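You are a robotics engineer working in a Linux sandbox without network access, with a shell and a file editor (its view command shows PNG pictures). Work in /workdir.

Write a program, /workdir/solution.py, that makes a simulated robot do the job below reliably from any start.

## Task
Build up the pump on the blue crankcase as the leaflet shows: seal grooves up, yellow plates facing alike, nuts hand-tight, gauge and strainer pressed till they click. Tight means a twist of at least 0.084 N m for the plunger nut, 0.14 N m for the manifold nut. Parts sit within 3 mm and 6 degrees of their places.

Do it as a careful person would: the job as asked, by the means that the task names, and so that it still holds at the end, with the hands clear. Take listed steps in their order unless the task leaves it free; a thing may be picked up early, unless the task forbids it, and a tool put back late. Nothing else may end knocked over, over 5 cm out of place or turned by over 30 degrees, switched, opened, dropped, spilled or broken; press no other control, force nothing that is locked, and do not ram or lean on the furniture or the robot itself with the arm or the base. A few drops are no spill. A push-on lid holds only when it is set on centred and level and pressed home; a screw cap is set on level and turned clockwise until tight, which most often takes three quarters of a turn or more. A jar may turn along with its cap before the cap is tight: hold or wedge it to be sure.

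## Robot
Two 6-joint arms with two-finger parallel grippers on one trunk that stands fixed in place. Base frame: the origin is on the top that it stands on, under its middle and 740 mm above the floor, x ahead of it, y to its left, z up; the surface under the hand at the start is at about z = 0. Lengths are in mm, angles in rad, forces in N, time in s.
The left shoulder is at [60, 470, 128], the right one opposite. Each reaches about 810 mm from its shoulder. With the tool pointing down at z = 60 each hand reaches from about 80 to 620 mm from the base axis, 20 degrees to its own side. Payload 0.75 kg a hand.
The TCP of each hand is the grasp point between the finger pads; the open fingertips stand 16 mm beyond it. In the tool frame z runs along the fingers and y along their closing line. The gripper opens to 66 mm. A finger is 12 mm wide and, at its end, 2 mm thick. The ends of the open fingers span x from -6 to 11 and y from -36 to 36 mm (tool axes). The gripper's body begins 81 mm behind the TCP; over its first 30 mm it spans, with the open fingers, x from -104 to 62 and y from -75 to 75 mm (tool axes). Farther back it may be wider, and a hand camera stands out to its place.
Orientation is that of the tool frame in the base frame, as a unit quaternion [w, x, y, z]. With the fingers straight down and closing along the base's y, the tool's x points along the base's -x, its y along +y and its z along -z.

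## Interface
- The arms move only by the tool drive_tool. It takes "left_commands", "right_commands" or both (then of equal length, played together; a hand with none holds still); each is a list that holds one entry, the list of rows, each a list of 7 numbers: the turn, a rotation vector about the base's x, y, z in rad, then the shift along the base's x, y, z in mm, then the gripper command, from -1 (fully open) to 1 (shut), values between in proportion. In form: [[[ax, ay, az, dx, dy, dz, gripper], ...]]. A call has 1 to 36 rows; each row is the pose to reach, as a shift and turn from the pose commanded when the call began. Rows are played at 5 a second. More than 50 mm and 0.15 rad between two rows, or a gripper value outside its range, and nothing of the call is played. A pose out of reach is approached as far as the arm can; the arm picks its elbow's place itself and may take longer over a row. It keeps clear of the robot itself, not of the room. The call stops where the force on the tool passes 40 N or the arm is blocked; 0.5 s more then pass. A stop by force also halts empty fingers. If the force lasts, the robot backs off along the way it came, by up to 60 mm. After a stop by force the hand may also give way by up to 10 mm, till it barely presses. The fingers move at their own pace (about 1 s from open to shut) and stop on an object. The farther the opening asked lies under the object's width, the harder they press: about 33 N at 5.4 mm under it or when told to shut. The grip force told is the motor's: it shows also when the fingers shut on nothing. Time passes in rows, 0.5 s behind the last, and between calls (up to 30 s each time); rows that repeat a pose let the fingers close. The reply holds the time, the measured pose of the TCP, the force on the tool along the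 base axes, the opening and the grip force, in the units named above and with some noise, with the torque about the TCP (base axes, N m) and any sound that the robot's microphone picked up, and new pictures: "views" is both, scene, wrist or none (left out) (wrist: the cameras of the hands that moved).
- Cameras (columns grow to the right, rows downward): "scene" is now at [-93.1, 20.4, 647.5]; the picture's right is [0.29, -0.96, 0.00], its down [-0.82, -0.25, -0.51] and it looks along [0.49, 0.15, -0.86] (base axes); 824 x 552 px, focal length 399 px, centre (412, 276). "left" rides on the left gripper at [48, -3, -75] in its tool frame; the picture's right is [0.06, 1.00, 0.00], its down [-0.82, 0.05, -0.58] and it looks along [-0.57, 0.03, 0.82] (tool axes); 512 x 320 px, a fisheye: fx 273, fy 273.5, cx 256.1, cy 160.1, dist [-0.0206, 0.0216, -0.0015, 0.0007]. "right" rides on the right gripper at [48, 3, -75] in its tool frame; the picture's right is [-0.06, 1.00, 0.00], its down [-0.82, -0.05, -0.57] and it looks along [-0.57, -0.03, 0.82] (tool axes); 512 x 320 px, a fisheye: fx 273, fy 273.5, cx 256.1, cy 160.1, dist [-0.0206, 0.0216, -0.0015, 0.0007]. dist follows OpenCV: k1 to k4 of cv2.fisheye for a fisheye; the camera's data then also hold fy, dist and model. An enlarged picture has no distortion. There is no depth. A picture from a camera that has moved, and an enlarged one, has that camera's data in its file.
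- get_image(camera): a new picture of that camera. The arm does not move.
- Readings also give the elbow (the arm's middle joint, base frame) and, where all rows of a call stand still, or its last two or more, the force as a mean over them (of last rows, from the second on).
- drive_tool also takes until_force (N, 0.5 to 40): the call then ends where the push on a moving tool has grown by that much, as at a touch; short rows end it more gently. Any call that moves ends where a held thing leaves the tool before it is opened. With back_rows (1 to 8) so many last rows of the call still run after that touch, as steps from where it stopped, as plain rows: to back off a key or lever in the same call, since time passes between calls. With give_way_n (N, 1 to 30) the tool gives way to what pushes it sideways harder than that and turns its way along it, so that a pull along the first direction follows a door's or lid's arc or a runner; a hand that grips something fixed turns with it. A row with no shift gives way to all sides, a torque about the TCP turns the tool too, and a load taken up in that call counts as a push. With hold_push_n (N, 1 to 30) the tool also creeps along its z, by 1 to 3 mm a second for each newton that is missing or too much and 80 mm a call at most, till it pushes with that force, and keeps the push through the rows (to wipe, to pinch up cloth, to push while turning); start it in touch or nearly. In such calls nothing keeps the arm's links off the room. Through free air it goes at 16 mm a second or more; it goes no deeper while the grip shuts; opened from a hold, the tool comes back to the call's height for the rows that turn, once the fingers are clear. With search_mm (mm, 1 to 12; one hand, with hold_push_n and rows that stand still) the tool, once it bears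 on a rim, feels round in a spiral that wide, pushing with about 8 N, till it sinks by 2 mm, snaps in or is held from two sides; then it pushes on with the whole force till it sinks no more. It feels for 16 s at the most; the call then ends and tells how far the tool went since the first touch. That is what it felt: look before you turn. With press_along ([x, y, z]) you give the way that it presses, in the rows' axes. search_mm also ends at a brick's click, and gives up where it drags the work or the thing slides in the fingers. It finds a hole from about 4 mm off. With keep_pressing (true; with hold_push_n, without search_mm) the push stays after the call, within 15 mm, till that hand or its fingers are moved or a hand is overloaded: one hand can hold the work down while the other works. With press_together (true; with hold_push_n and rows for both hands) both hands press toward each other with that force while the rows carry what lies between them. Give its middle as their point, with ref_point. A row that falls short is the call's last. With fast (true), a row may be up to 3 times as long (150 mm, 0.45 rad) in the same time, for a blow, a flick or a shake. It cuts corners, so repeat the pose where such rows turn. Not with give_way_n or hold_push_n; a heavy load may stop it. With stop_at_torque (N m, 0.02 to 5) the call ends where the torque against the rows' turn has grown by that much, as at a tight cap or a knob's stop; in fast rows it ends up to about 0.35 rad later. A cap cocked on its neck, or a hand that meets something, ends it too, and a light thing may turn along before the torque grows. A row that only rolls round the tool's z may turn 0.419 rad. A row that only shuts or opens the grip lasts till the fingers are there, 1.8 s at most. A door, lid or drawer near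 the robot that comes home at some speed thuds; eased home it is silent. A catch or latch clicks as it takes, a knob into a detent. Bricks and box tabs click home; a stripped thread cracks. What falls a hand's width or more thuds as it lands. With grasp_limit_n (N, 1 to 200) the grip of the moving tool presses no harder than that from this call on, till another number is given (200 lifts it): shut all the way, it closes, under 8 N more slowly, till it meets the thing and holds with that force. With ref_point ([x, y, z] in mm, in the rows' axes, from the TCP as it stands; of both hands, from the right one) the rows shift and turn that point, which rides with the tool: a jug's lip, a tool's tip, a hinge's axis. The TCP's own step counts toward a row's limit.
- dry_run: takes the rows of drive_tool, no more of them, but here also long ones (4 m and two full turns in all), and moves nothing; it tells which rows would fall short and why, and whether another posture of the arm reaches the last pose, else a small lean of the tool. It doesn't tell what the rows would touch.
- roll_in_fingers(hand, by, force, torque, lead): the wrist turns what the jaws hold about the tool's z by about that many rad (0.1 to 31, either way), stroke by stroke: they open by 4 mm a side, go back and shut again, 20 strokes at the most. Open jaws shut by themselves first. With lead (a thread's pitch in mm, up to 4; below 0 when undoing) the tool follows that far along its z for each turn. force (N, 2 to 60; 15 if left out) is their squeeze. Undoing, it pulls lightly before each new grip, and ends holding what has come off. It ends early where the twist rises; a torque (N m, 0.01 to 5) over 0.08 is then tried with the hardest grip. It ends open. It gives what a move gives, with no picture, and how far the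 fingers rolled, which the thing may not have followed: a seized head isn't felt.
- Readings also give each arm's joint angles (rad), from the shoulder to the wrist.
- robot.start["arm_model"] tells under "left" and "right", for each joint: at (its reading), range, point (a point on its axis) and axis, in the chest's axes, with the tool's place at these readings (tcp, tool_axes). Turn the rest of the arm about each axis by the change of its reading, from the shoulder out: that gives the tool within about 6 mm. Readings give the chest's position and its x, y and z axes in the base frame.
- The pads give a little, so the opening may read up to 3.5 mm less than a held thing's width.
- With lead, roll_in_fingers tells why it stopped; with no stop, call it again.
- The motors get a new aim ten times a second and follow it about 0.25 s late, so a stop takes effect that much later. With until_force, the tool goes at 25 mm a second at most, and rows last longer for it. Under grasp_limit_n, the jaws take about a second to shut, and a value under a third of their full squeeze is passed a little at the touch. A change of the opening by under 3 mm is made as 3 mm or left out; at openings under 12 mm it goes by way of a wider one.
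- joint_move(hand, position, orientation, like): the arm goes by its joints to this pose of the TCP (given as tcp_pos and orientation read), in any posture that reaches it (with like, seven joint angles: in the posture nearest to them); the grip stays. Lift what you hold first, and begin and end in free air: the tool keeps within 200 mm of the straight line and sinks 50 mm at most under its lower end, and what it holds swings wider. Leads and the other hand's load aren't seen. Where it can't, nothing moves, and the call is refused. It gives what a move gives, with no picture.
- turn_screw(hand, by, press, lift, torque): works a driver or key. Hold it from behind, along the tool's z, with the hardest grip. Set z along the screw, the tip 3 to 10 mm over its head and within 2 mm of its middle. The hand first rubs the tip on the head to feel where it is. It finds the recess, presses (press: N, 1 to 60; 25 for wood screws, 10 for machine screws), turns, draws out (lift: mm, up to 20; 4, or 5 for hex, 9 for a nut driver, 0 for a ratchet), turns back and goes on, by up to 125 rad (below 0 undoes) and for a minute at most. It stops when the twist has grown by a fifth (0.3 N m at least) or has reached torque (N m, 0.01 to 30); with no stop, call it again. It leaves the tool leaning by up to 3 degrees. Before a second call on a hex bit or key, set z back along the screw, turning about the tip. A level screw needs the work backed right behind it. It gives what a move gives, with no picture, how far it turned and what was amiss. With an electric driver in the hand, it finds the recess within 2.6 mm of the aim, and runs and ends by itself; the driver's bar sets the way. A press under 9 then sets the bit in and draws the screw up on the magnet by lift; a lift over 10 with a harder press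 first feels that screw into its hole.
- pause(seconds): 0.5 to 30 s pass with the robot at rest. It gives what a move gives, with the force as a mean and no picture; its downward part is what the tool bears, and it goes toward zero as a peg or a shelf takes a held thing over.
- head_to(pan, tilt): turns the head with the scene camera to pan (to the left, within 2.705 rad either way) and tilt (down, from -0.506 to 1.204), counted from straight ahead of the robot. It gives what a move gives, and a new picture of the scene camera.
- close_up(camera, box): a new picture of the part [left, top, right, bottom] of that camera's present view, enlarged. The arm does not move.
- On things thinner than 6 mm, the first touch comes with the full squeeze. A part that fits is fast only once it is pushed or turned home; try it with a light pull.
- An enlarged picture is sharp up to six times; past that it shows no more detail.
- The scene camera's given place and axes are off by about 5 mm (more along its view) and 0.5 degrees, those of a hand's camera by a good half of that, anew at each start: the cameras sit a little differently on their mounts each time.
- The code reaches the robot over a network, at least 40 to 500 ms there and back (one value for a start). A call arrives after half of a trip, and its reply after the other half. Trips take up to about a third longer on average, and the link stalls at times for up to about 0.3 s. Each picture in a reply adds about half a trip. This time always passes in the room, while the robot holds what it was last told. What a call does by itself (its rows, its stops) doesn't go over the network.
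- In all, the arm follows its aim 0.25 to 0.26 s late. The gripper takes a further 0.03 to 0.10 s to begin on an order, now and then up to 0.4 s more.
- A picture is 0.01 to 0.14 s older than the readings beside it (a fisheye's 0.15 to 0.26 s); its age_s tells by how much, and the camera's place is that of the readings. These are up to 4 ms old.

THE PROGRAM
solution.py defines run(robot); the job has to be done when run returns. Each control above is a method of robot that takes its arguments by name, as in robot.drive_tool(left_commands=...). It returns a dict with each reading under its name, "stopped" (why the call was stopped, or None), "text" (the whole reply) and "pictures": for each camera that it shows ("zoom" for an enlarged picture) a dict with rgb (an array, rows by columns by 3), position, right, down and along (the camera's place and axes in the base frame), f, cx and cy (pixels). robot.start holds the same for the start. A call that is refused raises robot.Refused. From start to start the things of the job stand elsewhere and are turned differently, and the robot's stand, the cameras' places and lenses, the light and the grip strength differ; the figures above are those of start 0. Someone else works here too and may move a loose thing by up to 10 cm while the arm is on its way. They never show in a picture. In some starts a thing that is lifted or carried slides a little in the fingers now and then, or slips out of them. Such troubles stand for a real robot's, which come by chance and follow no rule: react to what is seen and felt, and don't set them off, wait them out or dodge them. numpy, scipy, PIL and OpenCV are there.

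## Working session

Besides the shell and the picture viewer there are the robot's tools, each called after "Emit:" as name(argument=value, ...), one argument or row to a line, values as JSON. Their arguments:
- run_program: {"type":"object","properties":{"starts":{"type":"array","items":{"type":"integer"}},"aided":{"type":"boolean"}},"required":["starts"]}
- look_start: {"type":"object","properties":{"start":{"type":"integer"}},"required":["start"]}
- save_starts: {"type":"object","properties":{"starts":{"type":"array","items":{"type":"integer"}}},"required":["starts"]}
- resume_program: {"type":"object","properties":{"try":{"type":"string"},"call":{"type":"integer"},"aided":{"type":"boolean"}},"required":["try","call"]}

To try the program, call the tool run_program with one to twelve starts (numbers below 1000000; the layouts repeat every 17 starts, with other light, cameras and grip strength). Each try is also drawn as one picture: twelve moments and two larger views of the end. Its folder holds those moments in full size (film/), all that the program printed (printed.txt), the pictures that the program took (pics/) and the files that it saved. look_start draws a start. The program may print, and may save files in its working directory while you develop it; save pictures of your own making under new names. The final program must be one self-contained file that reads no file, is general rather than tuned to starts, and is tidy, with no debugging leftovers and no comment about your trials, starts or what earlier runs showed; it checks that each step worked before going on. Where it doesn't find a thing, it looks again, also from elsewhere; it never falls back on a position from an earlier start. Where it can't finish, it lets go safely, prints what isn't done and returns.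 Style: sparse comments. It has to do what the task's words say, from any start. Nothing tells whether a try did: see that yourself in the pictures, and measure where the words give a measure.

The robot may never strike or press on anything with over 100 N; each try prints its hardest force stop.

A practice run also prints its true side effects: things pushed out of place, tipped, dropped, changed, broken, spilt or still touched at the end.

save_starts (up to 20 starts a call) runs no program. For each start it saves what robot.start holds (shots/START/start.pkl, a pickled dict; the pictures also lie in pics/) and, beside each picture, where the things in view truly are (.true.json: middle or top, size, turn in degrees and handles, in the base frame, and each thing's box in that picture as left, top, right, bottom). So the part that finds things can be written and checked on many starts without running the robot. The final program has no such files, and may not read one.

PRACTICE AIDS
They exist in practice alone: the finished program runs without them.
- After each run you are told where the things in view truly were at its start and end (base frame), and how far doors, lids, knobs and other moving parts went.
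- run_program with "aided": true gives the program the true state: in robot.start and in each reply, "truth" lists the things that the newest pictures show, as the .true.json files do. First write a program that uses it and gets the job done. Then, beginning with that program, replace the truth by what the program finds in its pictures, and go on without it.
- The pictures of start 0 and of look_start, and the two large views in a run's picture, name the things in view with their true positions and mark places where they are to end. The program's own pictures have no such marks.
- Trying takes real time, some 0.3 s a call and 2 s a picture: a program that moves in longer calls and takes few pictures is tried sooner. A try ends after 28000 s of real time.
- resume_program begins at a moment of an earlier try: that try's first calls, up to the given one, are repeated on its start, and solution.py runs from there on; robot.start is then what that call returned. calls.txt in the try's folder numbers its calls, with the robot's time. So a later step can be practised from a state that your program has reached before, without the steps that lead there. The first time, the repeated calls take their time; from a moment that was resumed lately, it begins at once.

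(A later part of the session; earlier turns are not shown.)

```bash
cd /workdir; cat dev/build.py dev/dbg.py; cat dev/p1*.py dev/p2*.py
```

```text
import sys,re
# usage: build.py [final] [extra files...]
args=sys.argv[1:]; final='final' in args; extra=[a for a in args if a!='final']
parts=['dev/p1_core.py','dev/p2_parts.py','dev/p3_arm.py']
import os
for f in ('dev/p4_bench.py','dev/p4b_spot.py','dev/p5_job.py','dev/p6_handle.py','dev/p7_run.py','dev/p8_main.py'):
    if os.path.exists(f): parts.append(f)
src=''.join(open(f).read() for f in parts+extra)
if final: src=''.join(l for l in src.splitlines(True) if not l.rstrip().endswith('#DBG'))
compile(src,'solution.py','exec')
open('solution.py','w').write(src); print(len(src.splitlines()),'lines')

import pickle
np.set_printoptions(precision=2, suppress=True, linewidth=200)
LOG=[]
import time,signal
T0=time.time(); LIMIT=900
def say(*a):
    with open('say.txt','a') as f: print(*[round(x,3) if isinstance(x,float) else x for x in a],file=f)
def keep(tag,view,**kw):
    LOG.append(dict(tag=tag,jpg=cv2.imencode('.png',view.rgb)[1],f=view.f,centre=view.centre,pose=view.pose,q=getattr(view,'q',None),tool=getattr(view,'tool',None),**kw))
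def dump(): pickle.dump(LOG,open('log.pkl','wb'))
class Counting:
    def __init__(s,robot): s._r=robot; s.start=robot.start; s.n=0
    def __getattr__(s,k):
        if k.startswith('__'): raise AttributeError(k)
        f=getattr(s._r,k)
        if k=='Refused': return f
        def g(**kw):
            if time.time()-T0>LIMIT: say('WALL CLOCK GUARD'); raise SystemExit('wall clock guard')
            s.n+=1; r=f(**kw)
            if r.get('stopped'): say('  STOPPED',s.n,k,r['stopped'])
            odd=[l for l in r.get('text','').split('\n') if l.strip() and not l.startswith(('time','left_','right_','chest','head','left joints','right joints','stopped','stops so far'))]
            if odd and k not in('close_up','get_image','head_to'): say('  TEXT',s.n,k,odd)
            return r
        return g
def checkpoint(job,name):
    r=job.link.robot; job.link.robot=None
    import sys,types
    class P(pickle.Pickler):
        def persistent_id(s,o):
            if isinstance(o,Kind): return 'K'+o.name
            if isinstance(o,type) and globals().get(o.__name__) is o: return 'C'+o.__name__
        def reducer_override(s,o):
            if not isinstance(o,(type,Kind)) and globals().get(type(o).__name__) is type(o): return (object.__new__,(type(o),),o.__dict__)
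            return NotImplemented
    cal,par=job.calibrated,job.parked
    with open(f'ck_{name}.pkl','wb') as f: P(f).dump((r.n,job))
    job.link.robot=r; say('CHECKPOINT',name,'call',r.n,'t',job.link.reply['time'])
def restore(robot,path):
    class U(pickle.Unpickler):
        def persistent_load(s,i): return globals()[i[1:]] if i[0]=='C' else [k for k in globals().values() if isinstance(k,Kind) and k.name==i[1:]][0]
    n,job=U(open(path,'rb')).load(); robot.n=n; job.link.robot=robot
    return job
def shot(job,tag,point=None,scale=3):
    v=job.bench.zoom(carry(job.bench.pump,(0,0,110)) if point is None else point,scale); keep('shot',v,name=tag)
"""Builds the plunger pump on the blue crankcase. Lengths in mm, angles in rad."""
import itertools

import cv2
import numpy as np
from scipy.spatial.transform import Rotation

UP = np.array([0.0, 0.0, 1.0])


class Trouble(Exception):
    """A step did not work."""


# ---------------------------------------------------------------- frames

def vec(*values):
    return np.array(values, float)


def norm(v):
    return float(np.linalg.norm(v))


def unit(v):
    return v / (norm(v) + 1e-18)


def wrap(angle, period=2 * np.pi):
    return (angle + period / 2) % period - period / 2


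def rot_x(a):
    return np.array([[1, 0, 0], [0, np.cos(a), -np.sin(a)], [0, np.sin(a), np.cos(a)]])


def rot_y(a):
    return np.array([[np.cos(a), 0, np.sin(a)], [0, 1, 0], [-np.sin(a), 0, np.cos(a)]])


def rot_z(a):
    return np.array([[np.cos(a), -np.sin(a), 0], [np.sin(a), np.cos(a), 0], [0, 0, 1]])


def turn(w):
    return cv2.Rodrigues(np.array(w, float))[0]


def turn_of(R):
    axis, cosine = vec(R[2, 1] - R[1, 2], R[0, 2] - R[2, 0], R[1, 0] - R[0, 1]) / 2, (np.trace(R) - 1) / 2
    return unit(axis) * np.arctan2(norm(axis), cosine) if cosine > -0.9 else Rotation.from_matrix(R).as_rotvec()


def turn_onto(a, b):
    """The least rotation that takes direction a to direction b."""
    axis = np.cross(a, b)
    return turn(unit(axis) * np.arctan2(norm(axis), a @ b))


def frame(p=(0, 0, 0), R=np.eye(3)):
    T = np.eye(4)
    T[:3, :3], T[:3, 3] = R, p
    return T


def inv(T):
    return frame(-T[:3, :3].T @ T[:3, 3], T[:3, :3].T)


def carry(T, points):
    return np.asarray(points, float) @ T[:3, :3].T + T[:3, 3]


def shifted(T, by):
    return frame(T[:3, 3] + by, T[:3, :3])


def spun(pose, angles):
    return [pose @ frame(R=rot_z(angle)) for angle in angles]


def nudge(x):
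    return frame(x[:3], turn(x[3:]))


def nudge_of(T):
    return np.r_[T[:3, 3], turn_of(T[:3, :3])]


def yaw_of(T):
    return float(np.arctan2(T[1, 0], T[0, 0]))


def tilt_of(T):
    return float(np.arccos(np.clip(T[2, 2], -1, 1)))


def facing(yaw, pitch=0.0, roll=0.0):
    """Tool axes with the fingers down and the camera looking along yaw; pitch lowers the camera's side."""
    return rot_z(yaw) @ np.diag([-1.0, 1.0, -1.0]) @ rot_y(-pitch) @ rot_x(roll)


# ---------------------------------------------------------------- shapes

class Shape:
    """Edges to look for, and the solids that may hide them."""

    def __init__(self):
        self.points, self.tangents = np.zeros((0, 3)), np.zeros((0, 3))
        self.posts, self.blocks, self.domes = [], [], []

    def add(self, points, tangents):
        self.points, self.tangents = np.vstack([self.points, points]), np.vstack([self.tangents, tangents])
        return self

    def ring(self, r, z, at=(0, 0), count=36):
        a = (np.arange(count) + 0.5) * 2 * np.pi / count
        c, s = np.cos(a), np.sin(a)
        return self.add(np.c_[at[0] + r * c, at[1] + r * s, z + 0 * a], np.c_[-s, c, 0 * a])

    def line(self, a, b, gap=4.0):
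        a, b = np.array(a, float), np.array(b, float)
        count = max(2, round(norm(b - a) / gap))
        t = (np.arange(count)[:, None] + 0.5) / count
        return self.add(a + (b - a) * t, np.tile(unit(b - a), (count, 1)))

    def outline(self, half_x, half_y, z, corner, gap=4.0):
        for s in (-1, 1):
            self.line((s * half_x, corner - half_y, z), (s * half_x, half_y - corner, z), gap)
            self.line((corner - half_x, s * half_y, z), (half_x - corner, s * half_y, z), gap)
        return self

    def post(self, r, z0, z1, at=(0, 0), sides=0):
        """An upright cylinder; sides is the number of edge points on each flank."""
        self.posts.append((at[0], at[1], r, z0, z1, sides))
        return self

    def hexagon(self, across, z0, z1):
        """A prism with flats toward +y and -y."""
        corners = [across / np.sqrt(3) * vec(np.cos(a), np.sin(a), 0) for a in np.arange(7) * np.pi / 3]
        for a, b in zip(corners, corners[1:]):
            self.line(a + z0 * UP, b + z0 * UP, across / 9).line(a + z0 * UP, a + (z1 - 0.7) * UP, (z1 - z0) / 5)
            self.line(a + (z1 - 0.35) * UP, b + (z1 - 0.35) * UP, across / 9)
        return self.post(across / 2, z0, z1 - 0.5)

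    def dome(self, r, z, rise):
        self.domes.append((r, z, rise))
        return self.post(0.85 * r, z, z + 0.5 * rise).post(0.5 * r, z, z + 0.85 * rise)

    def block(self, low, high):
        self.blocks.append((np.array(low, float), np.array(high, float)))
        return self

    def join(self, other, at=(0, 0, 0), edges=True):
        if edges:
            self.add(other.points + at, other.tangents)
        for x, y, r, z0, z1, sides in other.posts:
            self.post(r, z0 + at[2], z1 + at[2], (x + at[0], y + at[1]), sides * edges)
        for low, high in other.blocks:
            self.block(low + at, high + at)
        return self

    def squashed(self, scale):
        """Pressed along y to this share of its width, and bulging along x."""
        shape, stretch = Shape(), vec(1.25 - 0.25 * scale, scale, 1)
        shape.posts = [(x, y, r * scale, *rest) for x, y, r, *rest in self.posts]
        return shape.add(self.points * stretch, self.tangents * stretch)

    def clearance(self, points):
        """The least level distance from the points to the posts that stand higher than they are."""
        return min(np.min(np.hypot(points[:, 0] - x, points[:, 1] - y) - r, where=points[:, 2] < z1, initial=np.inf)
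                   for x, y, r, _, z1, _ in self.posts)

    def hides(self, points, eye, slack=0.25):
        ray = eye - points + 1e-9
        hidden = np.zeros(len(points), bool)
        a = (ray[:, :2] ** 2).sum(1)
        for x, y, r, z0, z1, _ in self.posts:
            off = points[:, :2] - (x, y)
            b = (off * ray[:, :2]).sum(1)
            d = b * b - a * ((off ** 2).sum(1) - (r - slack) ** 2)
            root = np.sqrt(np.maximum(d, 0))
            t0, t1 = (z0 + slack - points[:, 2]) / ray[:, 2], (z1 - slack - points[:, 2]) / ray[:, 2]
            enter = np.maximum(np.maximum((-b - root) / a, np.minimum(t0, t1)), 0)
            hidden |= (d > 0) & (np.minimum(np.minimum((root - b) / a, np.maximum(t0, t1)), 1) > enter)
        for low, high in self.blocks:
            t0, t1 = (low + slack - points) / ray, (high - slack - points) / ray
            hidden |= np.minimum(np.maximum(t0, t1).min(1), 1) > np.maximum(np.minimum(t0, t1).max(1), 0)
        return hidden

    def edges(self, eye):
        points, tangents = [self.points], [self.tangents]
        for x, y, r, z0, z1, sides in self.posts:
            away = np.hypot(eye[0] - x, eye[1] - y)
            if sides and away > 1.5 * r:
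                for s in (-1, 1):
                    a = np.arctan2(eye[1] - y, eye[0] - x) + s * np.arccos(r / away)
                    z = z0 + (z1 - z0) * (np.arange(sides) + 0.5) / sides
                    points.append(np.c_[x + r * np.cos(a) + 0 * z, y + r * np.sin(a) + 0 * z, z])
                    tangents.append(np.tile(UP, (sides, 1)))
        for r, z, rise in self.domes:
            way = unit((eye - z * UP) / (r, r, rise))
            side = unit(np.cross(way, UP))
            a = np.linspace(0.25, np.pi - 0.25, 14)[:, None]
            points.append((np.cos(a) * side + np.sin(a) * np.cross(side, way)) * (r, r, rise) + z * UP)
            tangents.append((np.cos(a) * np.cross(side, way) - np.sin(a) * side) * (r, r, rise))
        points, tangents = np.vstack(points), np.vstack(tangents)
        seen = ~self.hides(points, eye)
        return points[seen], tangents[seen]


def solids(shape, pose):
    """For each solid of a shape, the corners of its foot and of its top."""
    circle = np.c_[np.cos(np.arange(16) * np.pi / 8), np.sin(np.arange(16) * np.pi / 8)]
    outlines = [(circle * r + (x, y), z0, z1) for x, y, r, z0, z1, _ in shape.posts]
    outlines += [(np.array([(a[0], b[1]) for a in (low, high) for b in (low, high)]), low[2], high[2])
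                 for low, high in shape.blocks]
    return [carry(pose, [(x, y, z) for x, y in outline for z in (z0, z1)]) for outline, z0, z1 in outlines]


# ---------------------------------------------------------------- pictures

def picture_pose(picture):
    u, _, v = np.linalg.svd(np.array([picture["right"], picture["down"], picture["along"]], float).T)
    return frame(picture["position"], u @ v)


def pick_up(image, uv):
    uv = np.atleast_2d(uv).astype(np.float32)
    flat = uv[None] if uv.ndim == 2 else uv
    out = cv2.remap(image, flat[..., 0], flat[..., 1], cv2.INTER_LINEAR, borderMode=cv2.BORDER_REPLICATE)
    return out[0] if uv.ndim == 2 else out


def direction_field(image, floor=0.02):
    """Per pixel, the doubled edge direction, of length near 1 on a clear edge."""
    gx, gy = cv2.Sobel(image, -1, 1, 0) / 8, cv2.Sobel(image, -1, 0, 1) / 8
    xx, xy, yy = (gx * gx).sum(2), (gx * gy).sum(2), (gy * gy).sum(2)
    scale = xx + yy + floor ** 2
    return (xx - yy) / scale, 2 * xy / scale


class Fit:
    def __init__(self, pose, information, share, count):
        self.pose, self.information, self.share, self.count = pose, information, share, count


class View:
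    """An undistorted picture and the pose of its camera."""

    def __init__(self, picture, pose=None):
        self.rgb = np.ascontiguousarray(picture["rgb"][..., :3])
        self.f, self.centre = picture["f"], vec(picture["cx"], picture["cy"]) - 0.5
        self.pose = picture_pose(picture) if pose is None else pose
        self.image = cv2.GaussianBlur(np.sqrt(self.rgb.astype(np.float32) / 255), (0, 0), 0.7)
        self.open = np.zeros(self.rgb.shape[:2], np.float32)
        self.open[3:-3, 3:-3] = 1
        self.fields = {}

    @property
    def eye(self):
        return self.pose[:3, 3]

    def pixels(self, local):
        return self.f * local[..., :2] / np.maximum(local[..., 2:], 1e-3) + self.centre

    def project(self, points):
        return self.pixels(carry(inv(self.pose), points))

    def onto(self, uv, z):
        ray = self.pose[:3, :3] @ np.r_[(np.asarray(uv) - self.centre) / self.f, 1]
        return self.eye + ray * (z - self.eye[2]) / ray[2]

    def shows(self, uv):
        return pick_up(self.open, uv) > 0.99

    def cover(self, points, margin=3):
        """Marks the hull of these points as hidden."""
        uv = np.clip(self.project(points), -1e4, 1e4).astype(np.int32)
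        hull = cv2.convexHull(uv)
        cv2.fillConvexPoly(self.open, hull, 0)
        cv2.polylines(self.open, [hull], True, 0, 2 * margin)
        self.fields = {}

    def from_above(self, image, low, size, z, cell):
        """The image as it falls on the plane z; rows run along y, columns along x."""
        K = np.array([[self.f, 0, self.centre[0]], [0, self.f, self.centre[1]], [0, 0, 1]])
        H = K @ inv(self.pose)[:3] @ np.array([[cell, 0, low[0]], [0, cell, low[1]], [0, 0, z], [0, 0, 1]])
        return cv2.warpPerspective(image, H, tuple(int(s) for s in size), flags=cv2.INTER_LINEAR | cv2.WARP_INVERSE_MAP)

    def tints(self, table=None):
        """Per pixel, how much redder, yellower and brighter than the wood it is; table marks where wood is expected."""
        log = np.log(cv2.GaussianBlur(self.image, (0, 0), 0.5) + 0.02)
        tints = np.dstack([log[..., 0] - log[..., 1], log[..., 1] - log[..., 2], log.mean(2)])
        sample = tints[::3, ::3][(self.open if table is None else table)[::3, ::3] > 0]
        warm = sample[(sample[:, 0] > 0.02) & (sample[:, 1] > 0.07) & (sample[:, 2] > -0.8)]
        return self.without_tape(tints - np.median(warm if len(warm) > 50 else tints.reshape(-1, 3), axis=0))

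    def without_tape(self, tints):
        """Makes long yellow strips look like wood. Brass that touches them is redder, and stays."""
        _, labels, boxes, _ = cv2.connectedComponentsWithStats(np.uint8(tints[..., 1] > 0.06))
        scale, lengths = self.f / self.eye[2], np.hypot(boxes[:, 2], boxes[:, 3])
        for label in np.nonzero((lengths > 60 * scale) & (boxes[:, 4] < 22 * scale * lengths))[0]:
            strip = labels == label
            redder = tints[..., 0] > np.median(tints[strip, 0]) + 0.03
            tints[(cv2.dilate(np.uint8(strip), np.ones((3, 3))) > 0) & ~redder & bool(label)] = 0
        return tints

    def trace(self, shape, pose):
        """The shape's visible edge points, their pixels and the edge normals there."""
        to_camera = inv(self.pose) @ pose
        points, tangents = shape.edges(inv(to_camera)[:3, 3])
        uv = self.pixels(carry(to_camera, points))
        along = self.pixels(carry(to_camera, points + 0.01 * tangents)) - uv
        along /= np.linalg.norm(along, axis=1, keepdims=True) + 1e-12
        return points, uv, np.c_[-along[:, 1], along[:, 0]]

    def search(self, shape, pose, radius, plane=None):
        """Slides the shape by up to radius mm, square to plane or to the view, to where its edges match best."""
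        points, uv, normals = self.trace(shape, pose)
        depth = carry(inv(self.pose) @ pose, points)[:, 2].mean()
        shrink = 1.25 ** max(0, round(np.log(self.f / depth / 1.5) / np.log(1.25)))
        size = (np.array(self.rgb.shape[1::-1]) / shrink).astype(int)
        scale = size / np.array(self.rgb.shape[1::-1])
        r = int(radius * self.f / depth / shrink) + 1
        if shrink not in self.fields:
            small = cv2.GaussianBlur(cv2.resize(self.image, size, interpolation=cv2.INTER_AREA), (0, 0), 0.7)
            clear = cv2.resize(self.open, size, interpolation=cv2.INTER_AREA)
            self.fields[shrink] = [cv2.GaussianBlur(field, (0, 0), 0.8) * clear for field in direction_field(small)]
        fields = [cv2.copyMakeBorder(field, *[2 * r + 2] * 4, cv2.BORDER_CONSTANT) for field in self.fields[shrink]]
        votes = np.zeros((2 * r + 1, 2 * r + 1), np.float32)
        for (u, v), (x, y) in zip(np.round((uv + 0.5) * scale - 0.5).astype(int) + r + 2, normals):
            if 0 <= u < fields[0].shape[1] - 2 * r and 0 <= v < fields[0].shape[0] - 2 * r:
                window = np.s_[v:v + 2 * r + 1, u:u + 2 * r + 1]
                votes += (x * x - y * y) * fields[0][window] + 2 * x * y * fields[1][window]
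        row, column = np.unravel_index(votes.argmax(), votes.shape)
        slide = np.r_[(vec(column, row) - r) / scale * depth / self.f, 0]
        slide, sight = self.pose[:3, :3] @ slide, carry(pose, points).mean(0) - self.eye
        return shifted(pose, slide if plane is None else slide - (sight + slide) * (slide @ plane) / ((sight + slide) @ plane))

    def nearest_edges(self, uv, normals, reach):
        steps = np.arange(-reach - 1, reach + 1.01, 0.5)
        line = uv[:, None] + steps[None, :, None] * normals[:, None]
        across = normals[:, None, ::-1] * (1.5, -1.5)
        profile = sum(pick_up(self.image, line + k * across) for k in (-1, 0, 1)) / 3
        slope, steps = np.linalg.norm(profile[:, 2:] - profile[:, :-2], axis=2), steps[1:-1]
        peak = (slope[:, 1:-1] > slope[:, 2:]) & (slope[:, 1:-1] >= slope[:, :-2])
        merit = peak * np.minimum(slope[:, 1:-1], 0.07) * np.exp(-0.5 * (steps[1:-1] / (0.7 * reach)) ** 2)
        k, i = np.arange(len(uv)), merit.argmax(1) + 1
        a, b, c = slope[k, i - 1], slope[k, i], slope[k, i + 1]
        offset = steps[i] + 0.25 * (a - c) / np.minimum(a - 2 * b + c, -1e-6)
        strength = np.clip((b - 0.012) / 0.03, 0, 1) * (merit.max(1) > 0)
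        return np.where(strength > 0, offset, 0), strength

    def fit(self, shape, pose, spread, prior=None, reaches=(8, 5, 3, 2)):
        """Moves the pose till the shape's edges lie on the picture's; spread is the doubt about prior."""
        prior = pose if prior is None else prior
        stiffness = np.diag(1 / np.array(spread, float) ** 2)
        for reach in reaches:
            points, uv, normals = self.trace(shape, pose)
            keep = self.shows(uv) if len(uv) else []
            if np.sum(keep) < 6:
                return Fit(pose, np.zeros((6, 6)), 0.0, 0)
            points, uv, normals = points[keep], uv[keep], normals[keep]
            offset, strength = self.nearest_edges(uv, normals, reach)
            goal, soft = (uv * normals).sum(1) + offset, max(0.6, reach / 4)
            for step in range(5):
                to_camera = inv(self.pose) @ pose
                local = carry(to_camera, points)
                miss = goal - (self.pixels(local) * normals).sum(1)
                pull = np.c_[normals, -(normals * local[:, :2]).sum(1) / local[:, 2]] * self.f / local[:, 2:]
                pull = pull @ to_camera[:3, :3]
                J = np.c_[pull, np.cross(points, pull)]
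                weight = strength / (1 + (miss / (soft * max(1, 3 - step))) ** 2) / (2 * soft) ** 2
                information = J.T @ (J * weight[:, None])
                gradient = J.T @ (weight * miss) + stiffness @ nudge_of(inv(pose) @ prior)
                pose = pose @ nudge(np.linalg.solve(information + stiffness, gradient))
        matched = strength * (np.abs(miss) < 1.2)
        return Fit(pose, information, float(matched.mean()), float(matched.sum()))

    def best_fit(self, shape, poses, spread):
        fits = [self.fit(shape, pose, spread, reaches=(14, 10, 6, 4, 3, 2)) for pose in poses]
        return max(fits, key=lambda fit: fit.count)

    def locate(self, shape, pose, radius, spread, turns=(0,), enough=0.7, plane=None):
        """Search and fit, from the pose turned (about plane or the view) by each of turns till one fits well."""
        best = None
        for angle in turns:
            axis = unit(pose[:3, 3] - self.eye) if plane is None else plane
            start = frame(pose[:3, 3], turn(angle * axis) @ pose[:3, :3])
            fit = self.fit(shape, self.search(shape, start, radius, plane), spread, reaches=(14, 10, 6, 4, 3, 2))
            best = fit if best is None or fit.count > best.count else best
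            if best.share > enough:
                break
        return best


# ---------------------------------------------------------------- the pump

DECK, ROD_TOP, CROWN, STUD_TOP = 82.0, 121.4, 134.0, 146.3
RODS, STUDS = (-42.0, 0.0, 42.0), (-76.0, 76.0)


def crankcase_shape():
    """The bare crankcase: y along the row of rods, the yellow plate toward -x."""
    shape = Shape().outline(25.7, 89.6, DECK, 6).outline(50, 115, 8, 4, gap=6)
    shape.block((-25.5, -89, 0), (25.5, 89, DECK - 1.2)).block((-45, -80, 0), (45, 80, 60))
    shape.block((-10, -115, 27), (10, 0, 52)).block((-50, -115, 0), (50, 115, 8))
    for x in (-38, 38):
        shape.post(7, 8, 14, (x, -103)).post(7, 8, 14, (x, 103))
    for y in RODS:
        shape.ring(12.5, DECK, (0, y), 24).ring(3, ROD_TOP, (0, y), 10).post(3.9, DECK - 2, ROD_TOP - 2, (0, y), 8)
    for y in STUDS:
        shape.ring(3, STUD_TOP, (0, y), 10).post(3.85, DECK, STUD_TOP - 3, (0, y), 12)
    return shape


def manifold_shape():
    """Lying along y as it sits on the pump: the red port toward -y."""
    shape = Shape().block((-19, -62, 0), (19, 62, 52)).block((-11.4, -76, 0), (11.4, 76, 52))
    shape.block((-22, -50, 28), (22, 50, 44))
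    a = (np.arange(14) + 0.5) * np.pi / 14
    for s in (-1, 1):
        shape.ring(12.4, 52, (0, 21 * s), 28).ring(5.05, 52, (0, 21 * s), 16).ring(6.4, 52, (0, 21 * s), 16)
        shape.ring(4.4, 52, (0, 76 * s), 16).post(11.4, 0, 52, (0, 76 * s)).line((19.05 * s, -52, 52), (19.05 * s, 52, 52))
        shape.add(np.c_[11.4 * np.cos(a), s * (76 + 11.4 * np.sin(a)), 52 + 0 * a], np.c_[-np.sin(a), s * np.cos(a), 0 * a])
        for x in (-11.4, 11.4):
            shape.line((x, 65 * s, 52), (x, 76 * s, 52), 3)
    return shape


def turned(rings, *posts):
    shape = Shape()
    for r, z in rings:
        shape.ring(r, z, count=int(np.clip(3 * r, 12, 36)))
    for r, z0, z1, sides in posts:
        shape.post(r, z0, z1, sides=sides)
    return shape


def dome_nut(across, height, r, rise):
    return Shape().hexagon(across, 0, height).ring(r, height).dome(r, height, rise)


class Kind:
    """A sort of part. It is gripped across width at the height hold, with the force squeeze, by a hand that may lean."""

    def __init__(self, name, colour, shape, width, height, hold, squeeze, lean=0.4, flats=0):
        self.name, self.colour, self.shape, self.width, self.height = name, colour, shape, width, height
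        self.hold, self.squeeze, self.lean, self.flats = hold, squeeze, lean, flats
        self.size = max(height, 2 * np.abs(shape.points[:, :2]).max())
        self.hull = np.vstack([*solids(shape, np.eye(4)), shape.points[::3] * (1, 1, 0)])


OIL_SEAL = Kind("oil seal", "black", turned([(12, 8.54), (9.42, 9), (5.34, 9), (12, 0.6), (7.84, 8.3)], (12, 0, 8.4, 4)),
                24, 9, 6.2, 10)
PLUNGER = Kind("ceramic plunger", "white", turned([(8, 29), (7.2, 30), (4.23, 30), (8, 0.45)], (8, 0, 29, 10)), 16, 30, 19, 20)
PLUNGER_NUT = Kind("plunger nut", "brass", dome_nut(13, 9.3, 6.2, 3.2), 13, 12.6, 5.5, 27, lean=0, flats=6)
HOUSING = Kind("seal housing", "brass",
               turned([(14, 11.25), (13.32, 12), (8.35, 12), (14, 6.85), (14, 4), (14, 0.15)], (14, 0, 11.2, 4)), 28, 12, 6.5, 20)
WATER_SEAL = Kind("water seal", "green",
                  turned([(12, 8.7), (11.38, 9.3), (8.9, 9.25), (8.09, 9.25), (11.9, 0.7)], (12, 0, 8.4, 4)), 24, 9.3, 5.8, 4)
MANIFOLD = Kind("pump manifold", "steel", manifold_shape(), 40, 52, 34, 200, flats=2)
CAP_NUT = Kind("manifold nut", "steel", dome_nut(19, 13.8, 8.9, 5.5), 19, 19.3, 6.5, 27, lean=0, flats=6)
GAUGE = Kind("gauge", "white", turned([(20, 44.5), (17.5, 45), (1.75, 43.5), (19, 26.4)], (19, 26.4, 42, 8), (20, 41, 44.4, 0),
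                                      (4.9, 0, 26, 0)), 39, 45, 35, 30, lean=0.8)
STRAINER = Kind("strainer", "blue", turned([(11, 12.4), (10.7, 33.5), (7.45, 33.5), (4.9, 0.8), (4.9, 5.6), (4.9, 7.2)],
                                           (11, 12.6, 33, 10), (4.9, 0, 12.4, 6)), 22, 33.5, 23, 30, lean=0.8)
KINDS = (OIL_SEAL, PLUNGER, PLUNGER_NUT, HOUSING, WATER_SEAL, MANIFOLD, CAP_NUT, GAUGE, STRAINER)


class Part:
    """A loose part; the origin of its pose is the middle of its foot. It may stand in for another in a plan."""

    def __init__(self, kind, pose, merit=1.0, instead=None):
        self.kind, self.pose, self.merit, self.instead = kind, pose, merit, instead
        self.failed = []

    @property
    def middle(self):
        return carry(self.pose, UP * self.kind.height / 2)

    @property
    def posture(self):
        """1 upright, 0 on its side, -1 upside down."""
        return round(self.pose[2, 2])

    def level_pose(self):
        """The pose made exactly upright or, for a part on its side, exactly level with its x down."""
        if self.posture:
            R = turn_onto(self.pose[:3, 2], self.posture * UP) @ self.pose[:3, :3]
        else:
            R = rot_z(np.arctan2(self.pose[1, 2], self.pose[0, 2])) @ rot_y(np.pi / 2)
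        return frame(self.middle, R) @ frame(-UP * self.kind.height / 2)


class Seat:
    """A part's place on the pump: its foot at the height z, with the fingers above floor.

    On the way down the foot meets its rod or hole at the height entry, and is surely on once it is bite lower.
    Fingertips that stand span apart press on its top."""

    def __init__(self, kind, y, z, floor, entry, bite, span=0.0):
        self.kind, self.y, self.z, self.floor, self.entry, self.bite, self.span = kind, y, z, floor, entry, bite, span
        self.pose, self.way = frame((0, y, z)), entry - z


SEATS = (*(Seat(OIL_SEAL, y, DECK - 9, DECK, ROD_TOP, 6, 19) for y in RODS),
         *(Seat(PLUNGER, y, DECK + 1, DECK, ROD_TOP, 6, 11) for y in RODS),
         *(Seat(PLUNGER_NUT, y, DECK + 31, DECK + 31, ROD_TOP, 0.5) for y in RODS),
         *(Seat(HOUSING, y, DECK, DECK, 123, 17, 20) for y in RODS),
         *(Seat(WATER_SEAL, y, DECK + 12, DECK + 12, 124, 7, 19) for y in RODS),
         Seat(MANIFOLD, 0, DECK, DECK, STUD_TOP, 8, 26),
         *(Seat(CAP_NUT, y, CROWN, CROWN, STUD_TOP, 0.5) for y in STUDS),
         Seat(STRAINER, 21, CROWN - 12, CROWN, CROWN, 3.5, 16),
         Seat(GAUGE, -21, CROWN - 12, CROWN, CROWN, 3.5, 26))


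def unlike_wood(tints):
    red, yellow, bright = np.moveaxis(tints, -1, 0)
    return (np.abs(red) > 0.045) | (np.abs(yellow) > 0.075) | (bright < -0.42)


def blueness(image):
    return image[..., 2] - np.maximum(image[..., 0], image[..., 1] - 0.02)
```

```bash
cd /workdir; cat dev/p3_arm.py
```

```text
# ---------------------------------------------------------------- arms

UPPER_ARM, ELBOW_OFFSET, FOREARM, HAND = 305.85, 0.19596, 300.0, 199.8
JOINT_LOW = vec(-3.0, -1.75, 0.42, -2.6, 0.25, -2.93)
JOINT_HIGH = vec(3.0, 1.17, 3.0, 2.6, 2.12, 2.93)
JOINT_STIFFNESS = vec(50, 135, 170, 65, 80, 17) * 1000   # N mm / rad
JOINT_STICTION = vec(5.5, 9.5, 6, 1.9, 2.3, 5) / 1000    # how far a joint trails its aim
JOINT_JITTER = vec(2.2, 2.5, 2.5, 1.2, 1.5, 2) / 1000    # the scatter that moving a joint adds
TIP = 16.0
WIDEST = 66.0
SHORT, SLIPPED = "out of reach", "left the tool"
# One finger's cross-sections from tip to root: z, x from, x to, y from, y to (y outward from its pad).
FINGER = ((16.2, -1.5, 8.5, 0, 2.5), (-17, -13.5, 15.5, 3, 17), (-31, -18, 19, 4, 22), (-48, -25, 29, 6, 27), (-67, -25, 29, 6, 27))


def grip_for(width):
    return np.clip(1 - 2 * width / WIDEST, -1, 1)


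def finger_corners(width, side, sections):
    return np.array([(x, side * (width / 2 + y), z) for z, x0, x1, y0, y1 in sections for x in (x0, x1) for y in (y0, y1)])


def box_points(low, high, gap=6):
    axes = [np.linspace(a, b, int(np.ceil((b - a) / gap)) + 1) for a, b in zip(low, high)]
    grid = np.stack(np.meshgrid(*axes), -1).reshape(-1, 3)
    return grid[((grid == low) | (grid == high)).any(1)]


def finger_points(width, gap=4):
    points = []
    for z in np.arange(TIP, -67, -gap):
        x0, x1, y0, y1 = (np.interp(-z, [-s[0] for s in FINGER], [s[k] for s in FINGER]) for k in (1, 2, 3, 4))
        points += [(x, side * (width / 2 + y), z) for side in (-1, 1) for x in np.linspace(x0, x1, 5) for y in (y0, y1)]
    return np.array(points)


# The rail, the body, the camera, the bracket opposite it, and the wrist.
HAND_POINTS = np.vstack([
    box_points((-16, -75, -95), (21, 75, -67)), box_points((-32, -40, -110), (32, 40, -67), 9),
    box_points((30, -12, -100), (63, 12, -70)), box_points((-104, -26, -135), (-32, 26, -83), 9),
    box_points((-40, -40, -230), (40, 40, -110), 20)])
# What the robot keeps away from the foot of its arm.
HAND_BODY = np.vstack([box_points((-30, -75, -95), (30, 75, -67), 30), box_points((-10, -30, -60), (10, 30, TIP), 40)])


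def finger_edges(width):
    shape = Shape()
    for side in (-1, 1):
        def at(x, y, z):
            return x, side * (width / 2 + y), z
        shape.line(at(8.7, 2.93, 14.57), at(12.46, 11.01, -4), 1.0)
        shape.line(at(7.8, -0.08, 16.18), at(-0.6, -0.1, 16.18), 0.7)
        shape.line(at(-1.6, -0.05, 15.4), at(-8.63, 1.92, -4), 1.0)
    return shape


class Arm:
    """One arm: its kinematics, their calibration by the hand camera, and moves that allow for stiction."""

    def __init__(self, link, name):
        self.link, self.name = link, name
        self.sign = -1 if name == "left" else 1
        self.shoulder = vec(60, -470 * self.sign, 128)
        s = -self.sign
        axes = np.array([[0.0594 * s, 0.9982, 0.0009 * s], [-0.8168, 0.0491 * s, -0.5748], [-0.5738, 0.0334 * s, 0.8183]])
        self.mount = picture_pose(dict(position=(47.55, -2.82 * s, -74.97), right=axes[0], down=axes[1], along=axes[2]))
        self.lens = link.robot.start["pictures"][name]
        # Joint zeros, joint flex, camera mount (shift, turn), shoulder place.
        self.errors = np.zeros(19)
        self.doubt = np.diag(np.r_[[0.025] * 6, [0.003] * 2, [0.006] * 2, [2.5] * 3, [0.005] * 3, 6, 6, 3] ** 2)
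        self.grip = -1.0
        self.read()
        self.aim = self.q.copy()

    # Kinematics as the readings have them.

    def forward(self, q):
        swing = rot_z(self.sign * q[0])
        forearm = swing @ rot_y(q[1] + q[2])
        R = forearm @ rot_z(self.sign * q[3]) @ rot_y(q[4]) @ rot_z(self.sign * q[5])
        wrist = self.shoulder + swing @ rot_y(q[1] + ELBOW_OFFSET)[:, 2] * UPPER_ARM + forearm[:, 2] * FOREARM
        return frame(wrist + R[:, 2] * HAND, R)

    def inverse(self, T):
        """Joint angles for a pose; out of reach, those of the stretched arm."""
        w = T[:3, 3] - T[:3, 2] * HAND - self.shoulder
        bend = np.arccos(np.clip((w @ w - UPPER_ARM ** 2 - FOREARM ** 2) / (2 * UPPER_ARM * FOREARM), -1, 1))
        lean = np.arctan2(np.hypot(w[0], w[1]), w[2])
        lean -= np.arctan2(FOREARM * np.sin(bend), UPPER_ARM + FOREARM * np.cos(bend))
        swing = np.arctan2(w[1], w[0])
        M = (rot_z(swing) @ rot_y(lean + bend)).T @ T[:3, :3]
        return vec(self.sign * swing, lean - ELBOW_OFFSET, bend + ELBOW_OFFSET, self.sign * np.arctan2(M[1, 2], M[0, 2]),
                   np.arccos(np.clip(M[2, 2], -1, 1)), self.sign * np.arctan2(M[2, 1], -M[2, 0]))

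    def jacobian(self, q):
        T = self.forward(q)
        moved = [self.forward(q + 1e-5 * e) for e in np.eye(6)]
        return np.array([np.r_[M[:3, 3] - T[:3, 3], turn_of(M[:3, :3] @ T[:3, :3].T)] for M in moved]).T / 1e-5

    # Kinematics with the errors found so far.

    def slip(self, q, errors):
        forearm = rot_y(q[1] + q[2])
        wrist = forearm @ rot_z(self.sign * q[3])
        moment = np.cross((wrist @ rot_y(q[4]))[:, 2], -0.9 * UP)
        elbow = moment[1] + 4.7 * np.sin(q[1] + q[2])
        load = vec(elbow + 8.2 * np.sin(q[1] + ELBOW_OFFSET), elbow, self.sign * moment @ forearm[:, 2], moment @ wrist[:, 1])
        return errors[:6] + np.r_[0, errors[6:10] * load, 0]

    def tool(self, q=None, errors=None):
        q, errors = self.q if q is None else q, self.errors if errors is None else errors
        return shifted(self.forward(q + self.slip(q, errors)), errors[16:])

    def camera(self, q=None, errors=None):
        errors = self.errors if errors is None else errors
        return self.tool(q, errors) @ shifted(self.mount, errors[10:13]) @ frame(R=turn(errors[13:16]))

    def joints(self, T):
        q = self.inverse(shifted(T, -self.errors[16:]))
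        return q - self.slip(q - self.slip(q, self.errors), self.errors)

    def margin(self, T):
        """How far the pose is from the arm's limits, in rad; 100 mm from its own foot count as one."""
        q = self.joints(T)
        body = carry(self.forward(q), HAND_BODY)
        from_foot = np.maximum(np.linalg.norm(body[:, :2] - self.shoulder[:2], axis=1) - 108, body[:, 2] - 170)
        return min((q - JOINT_LOW).min(), (JOINT_HIGH - q).min(), from_foot.min() / 100)

    def reaches(self, T, spare=0.0):
        return self.margin(T) > spare

    def learn(self, predict, seen, information, floor):
        """Kalman update from a thing's pose in the camera; predict gives that pose for a set of errors."""
        noise = np.linalg.inv(information + 1e-4 * np.eye(6)) + np.diag(np.array(floor, float) ** 2)
        errors = self.errors
        for _ in range(2):
            miss = nudge_of(inv(seen) @ predict(errors))
            H = np.array([nudge_of(inv(seen) @ predict(errors + 1e-5 * e)) - miss for e in np.eye(19)]).T / 1e-5
            gain = self.doubt @ H.T @ np.linalg.inv(H @ self.doubt @ H.T + noise)
            errors = self.errors + gain @ (H @ (errors - self.errors) - miss)
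        self.errors, self.doubt = errors, self.doubt - gain @ H @ self.doubt

    # Readings.

    def reading(self, what):
        return self.link.reply[f"{self.name}_{what}"]

    def read(self):
        """Joint angles, refined by the finer reading of the tool's pose."""
        q = np.delete(np.array(self.reading("joint angles"), float), 2)
        w, x, y, z = self.reading("orientation")
        T, weight = self.forward(q), vec(10, 10, 10, 1000, 1000, 1000)
        miss = np.r_[self.reading("tcp_pos") - T[:3, 3], turn_of(Rotation.from_quat([x, y, z, w]).as_matrix() @ T[:3, :3].T)]
        A = np.vstack([self.jacobian(q) * weight[:, None], 1000 * np.eye(6)])
        self.q = q + np.linalg.lstsq(A, np.r_[miss * weight, np.zeros(6)], rcond=None)[0]
        self.width = float(self.reading("gripper_width"))

    def look(self, point, radius):
        """An enlarged hand picture that holds the ball of this radius round the point."""
        x, y, z = carry(inv(self.camera()), point)
        off_axis = np.arctan2(np.hypot(x, y), z)
        u, v = vec(self.lens["cx"], self.lens["cy"]) + self.lens["f"] * off_axis * unit(vec(x, y))
        rows, columns = self.lens["rgb"].shape[:2]
        half = np.clip(self.lens["f"] * np.arctan2(radius, norm((x, y, z))) + max(0, -v), 42, 215)
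        u, v = np.clip(u, half, columns - half), np.clip(v, 4, rows - 4)
        box = [int(u - half), int(v - 4), int(u + half), int(v + 4)]
        picture = self.link.ask("close_up", camera=self.name, box=box)["pictures"]["zoom"]
        q = self.inverse(picture_pose(picture) @ inv(self.mount))
        view = View(picture, self.camera(q))
        view.q, view.tool = q, self.tool(q)
        return view

    def learn_mount(self, view):
        """Learns where the camera sits from the empty fingers in its picture."""
        fit = view.locate(finger_edges(self.width), view.tool, 8, (3, 3, 3, 0.004, 0.004, 0.004))
        if fit.share > 0.7:
            self.learn(lambda errors: inv(self.camera(view.q, errors)) @ self.tool(view.q, errors),
                       inv(view.pose) @ fit.pose, fit.information, (0.3, 0.3, 0.3, 0.01, 0.01, 0.01))

    def mask_fingers(self, view, width=None):
        for side in (-1, 1):
            for k in range(3):
                corners = finger_corners(self.width if width is None else width, side, FINGER[k:k + 2])
                view.cover(carry(view.tool, corners), margin=int(3 + view.f / 150))

    # Motion.

    def play(self, aims, grips=None, **options):
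        """Plays joint aims as rows of drive_tool. Returns why it was stopped, if it was."""
        grips = [self.grip] * len(aims) if grips is None else grips
        while aims:
            start, rows = self.forward(self.aim), []
            for aim, grip in zip(aims[:36], grips):
                T = self.forward(aim)
                w = turn_of(T[:3, :3] @ start[:3, :3].T)
                rows.append([*map(float, w), *map(float, T[:3, 3] - start[:3, 3]), float(grip)])
                if norm(w) > 2.8:
                    break
            self.link.call("drive_tool", **{f"{self.name}_commands": [rows]}, views="none", **options)
            self.aim, self.grip = aims[len(rows) - 1], grips[len(rows) - 1]
            aims, grips = aims[len(rows):], grips[len(rows):]
            if self.link.reply.get("stopped") or SHORT in self.link.reply.get("text", ""):
                self.aim = self.q.copy()
                return self.link.reply.get("stopped") or SHORT
        return None

    def bearing(self, point):
        return float(np.arctan2(point[1] - self.shoulder[1], point[0] - self.shoulder[0]))

    def leant(self, T, spare=0.05):
        """The pose, with the hand leant toward the shoulder as far as it takes to reach it; else None."""
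        axis = rot_z(self.bearing(T[:3, 3]))[:, 1]
        for lean in np.arange(0, 1.2, 0.06):
            for sign in (-1, 1):
                pose = frame(T[:3, 3], turn(sign * lean * axis) @ T[:3, :3])
                if self.reaches(pose, spare):
                    return pose
        return None

    def path(self, start, goal, pace):
        """Joint angles along an arc round the shoulder; the wrist rolls the way its joint allows."""
        first, last = self.joints(start), self.joints(goal)
        ways = [self.bearing(T[:3, 3]) for T in (start, goal)]
        a, b = (frame(R=rot_z(-way)) @ shifted(T, -self.shoulder) for way, T in zip(ways, (start, goal)))
        swing = turn_of(turn_onto(a[:3, 2], b[:3, 2]))
        count = max(norm(goal[:3, 3] - start[:3, 3]) / pace, np.abs(last - first).max() / 0.1, 1)
        count = int(np.ceil(1.3 * count + 1 if pace > 10 else count))
        shares = np.arange(1, count + 1) / count
        path = []
        for t in shares - (pace > 10) * 0.6 * np.sin(2 * np.pi * shares) / (2 * np.pi):
            T = frame(a[:3, 3] + t * (b[:3, 3] - a[:3, 3]), turn(t * swing) @ a[:3, :3])
            q = self.joints(frame(self.shoulder, rot_z(ways[0] + t * (ways[1] - ways[0]))) @ T)
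            path.append(np.r_[q[:5], first[5] + t * (last[5] - first[5])])
        return path

    def spaced(self, aims):
        """Adds rows in between wherever two aims lie too far apart for one row."""
        out, last = [], self.aim
        for aim in aims:
            step = nudge_of(inv(self.forward(last)) @ self.forward(aim))
            count = int(max(norm(step[:3]) / 45, norm(step[3:]) / 0.135, np.abs(aim - last).max() / 0.2)) + 1
            out += [last + (aim - last) * k / count for k in range(1, count + 1)]
            last = aim
        return out

    def move(self, *goals, pace=32.0, rest=0, free=True):
        """Moves through poses. With free, nothing should be touched."""
        path, start = [], self.tool()
        for goal in goals:
            path += self.path(start, goal, pace)
            start = goal
        self.follow(path, rest, free)

    def follow(self, path, rest, free, width=None):
        """Leads each joint along the path by as much as it lags. With width, the fingers first open to that."""
        aims, way, before, last = [], np.zeros(6), self.q.copy(), self.q.copy()
        for q, ahead in zip(path, path[2:] + path[-1:] * 2):
            moving = np.abs(ahead - last) > 0.0015
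            way, last = np.where(moving, np.sign(ahead - last), way), np.where(moving, q, last)
            aims.append(q + way * JOINT_STICTION)
        aims = [self.aim] * (width is not None) + self.spaced(aims) + aims[-1:] * rest
        stopped = self.play(aims, None if width is None else [grip_for(width)] * len(aims))
        if stopped and stopped != SHORT and free:
            raise Trouble(f"the {self.name} arm was {stopped}")
        if free and not stopped:
            self.learn_lag(before, way, np.abs(path[-1] - before) > 0.03)

    def learn_lag(self, before, way, slid=False):
        """Puts each joint's aim where its lag shows it to be: the true aim can't be read."""
        slid = slid | ((self.q - before) * way > 0.0012)
        error = self.q + way * JOINT_STICTION - self.aim
        trailing = self.aim + np.where(np.abs(error) > 0.006, 0.85, 0.4) * error
        stuck = np.clip(self.aim, self.q - 0.75 * JOINT_STICTION, self.q + 0.75 * JOINT_STICTION)
        self.aim = np.where(slid, trailing, stuck)

    def miss(self, goal, point):
        """The shift of a point of the tool, and the turn, that are left to the goal."""
        T = self.tool()
        return np.r_[carry(goal, point) - carry(T, point), turn_of(goal[:3, :3] @ T[:3, :3].T)]

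    def lever(self, point):
        J = self.jacobian(self.q)
        J[:3] += np.cross(J[3:].T, self.tool()[:3, :3] @ point).T
        return J

    def inch(self, goal, point, leeway, free=True):
        """A small step toward the goal, by those joints that make it with the least jitter."""
        leeway = leeway * (1, 1, 0.8, 0.6, 0.6, 0.6)
        J, miss = self.lever(point) / leeway[:, None], self.miss(goal, point) / leeway
        best, least = None, np.inf
        for chosen in list(itertools.product((0, 1), repeat=6))[1:]:
            step = np.linalg.lstsq(J * chosen, miss, rcond=None)[0] * chosen
            cost = norm(J @ step - miss) ** 2 + norm(J * chosen * JOINT_JITTER) ** 2
            if cost < least:
                best, least = step, cost
        before, way = self.q.copy(), np.sign(best)
        stopped = self.play(self.spaced([self.q + best + way * JOINT_STICTION]) + [self.q + best + way * JOINT_STICTION])
        if free and not stopped:
            self.learn_lag(before, way)
        return stopped

    def settle(self, goal, point, leeway, tries=8):
        """Inches till a point of the tool is within the leeway: level, in height, in tilt and in yaw."""
        leeway = np.repeat(leeway, (2, 1, 2, 1))
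        for k in range(tries + 1):
            miss = self.miss(goal, point) / leeway
            if max(norm(miss[:2]), abs(miss[2]), norm(miss[3:5]), abs(miss[5])) < 1 + 0.12 * max(0, k - 2):
                say("    settled", k, miss * leeway * (1, 1, 1, 1e3, 1e3, 1e3))  #DBG
                return True
            if k == tries or self.inch(goal, point, leeway):
                say("    NOT settled", k, miss * leeway * (1, 1, 1, 1e3, 1e3, 1e3))  #DBG
                return False

    def lower(self, goal, point, leeway):
        """Inches down, pushing with a few newtons at most. Returns the height left to go."""
        leeway, stalled = np.repeat(leeway, (2, 1, 2, 1)), 0
        left = -self.miss(goal, point)[2]
        while left > 0.8 and stalled < 3:
            step = min(left, 3) + 2.5 * stalled
            if self.inch(shifted(goal, (left - step) * UP), point, leeway, free=False):
                stalled = 3
            before, left = left, -self.miss(goal, point)[2]
            stalled = stalled + 1 if before - left < 0.5 else 0
            say("    lower", self.miss(goal, point)[:3], self.reading("wrist_force"))  #DBG
        return left

    def strain(self, force, point):
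        """How far the aims must lead the joints for a point of the tool to push down with this force."""
        torque = self.lever(point)[2] * -force
        return torque / JOINT_STIFFNESS + np.clip(torque / JOINT_STIFFNESS, -0.5 * JOINT_STICTION, 0.5 * JOINT_STICTION)

    def press(self, force, point):
        """Pushes down with about this force, then rests."""
        lead = self.strain(force, point)
        count = int(force / 2.5) + 1
        self.play([self.q + lead * k / count for k in range(1, count + 1)] + [self.q + lead] * 3)
        say("    press", force, self.reading("wrist_force"), self.tool()[:3, 3], self.link.clicks)  #DBG
        self.play(self.spaced([self.q.copy()]))

    def jaws(self, width, rows=1, **options):
        """Works the fingers, with the arm at rest where it is."""
        aims = self.spaced([self.q.copy()]) + [self.q.copy()] * rows
        self.play(aims, [self.grip] * (len(aims) - rows) + [grip_for(width)] * rows, **options)


class Link:
    """The robot, its latest readings, the clicks that it has heard, and its two arms."""

    def __init__(self, robot):
        self.robot, self.reply, self.clicks = robot, robot.start, 0
        self.arms = [Arm(self, "left"), Arm(self, "right")]

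    def ask(self, control, **arguments):
        try:
            reply = getattr(self.robot, control)(**arguments)
        except self.robot.Refused as refusal:
            raise Trouble(f"{control} was refused: {refusal}") from refusal
        self.clicks += "click" in reply.get("text", "").lower()
        return reply

    def call(self, control, **arguments):
        self.reply = self.ask(control, **arguments)
        for arm in self.arms:
            arm.read()
```

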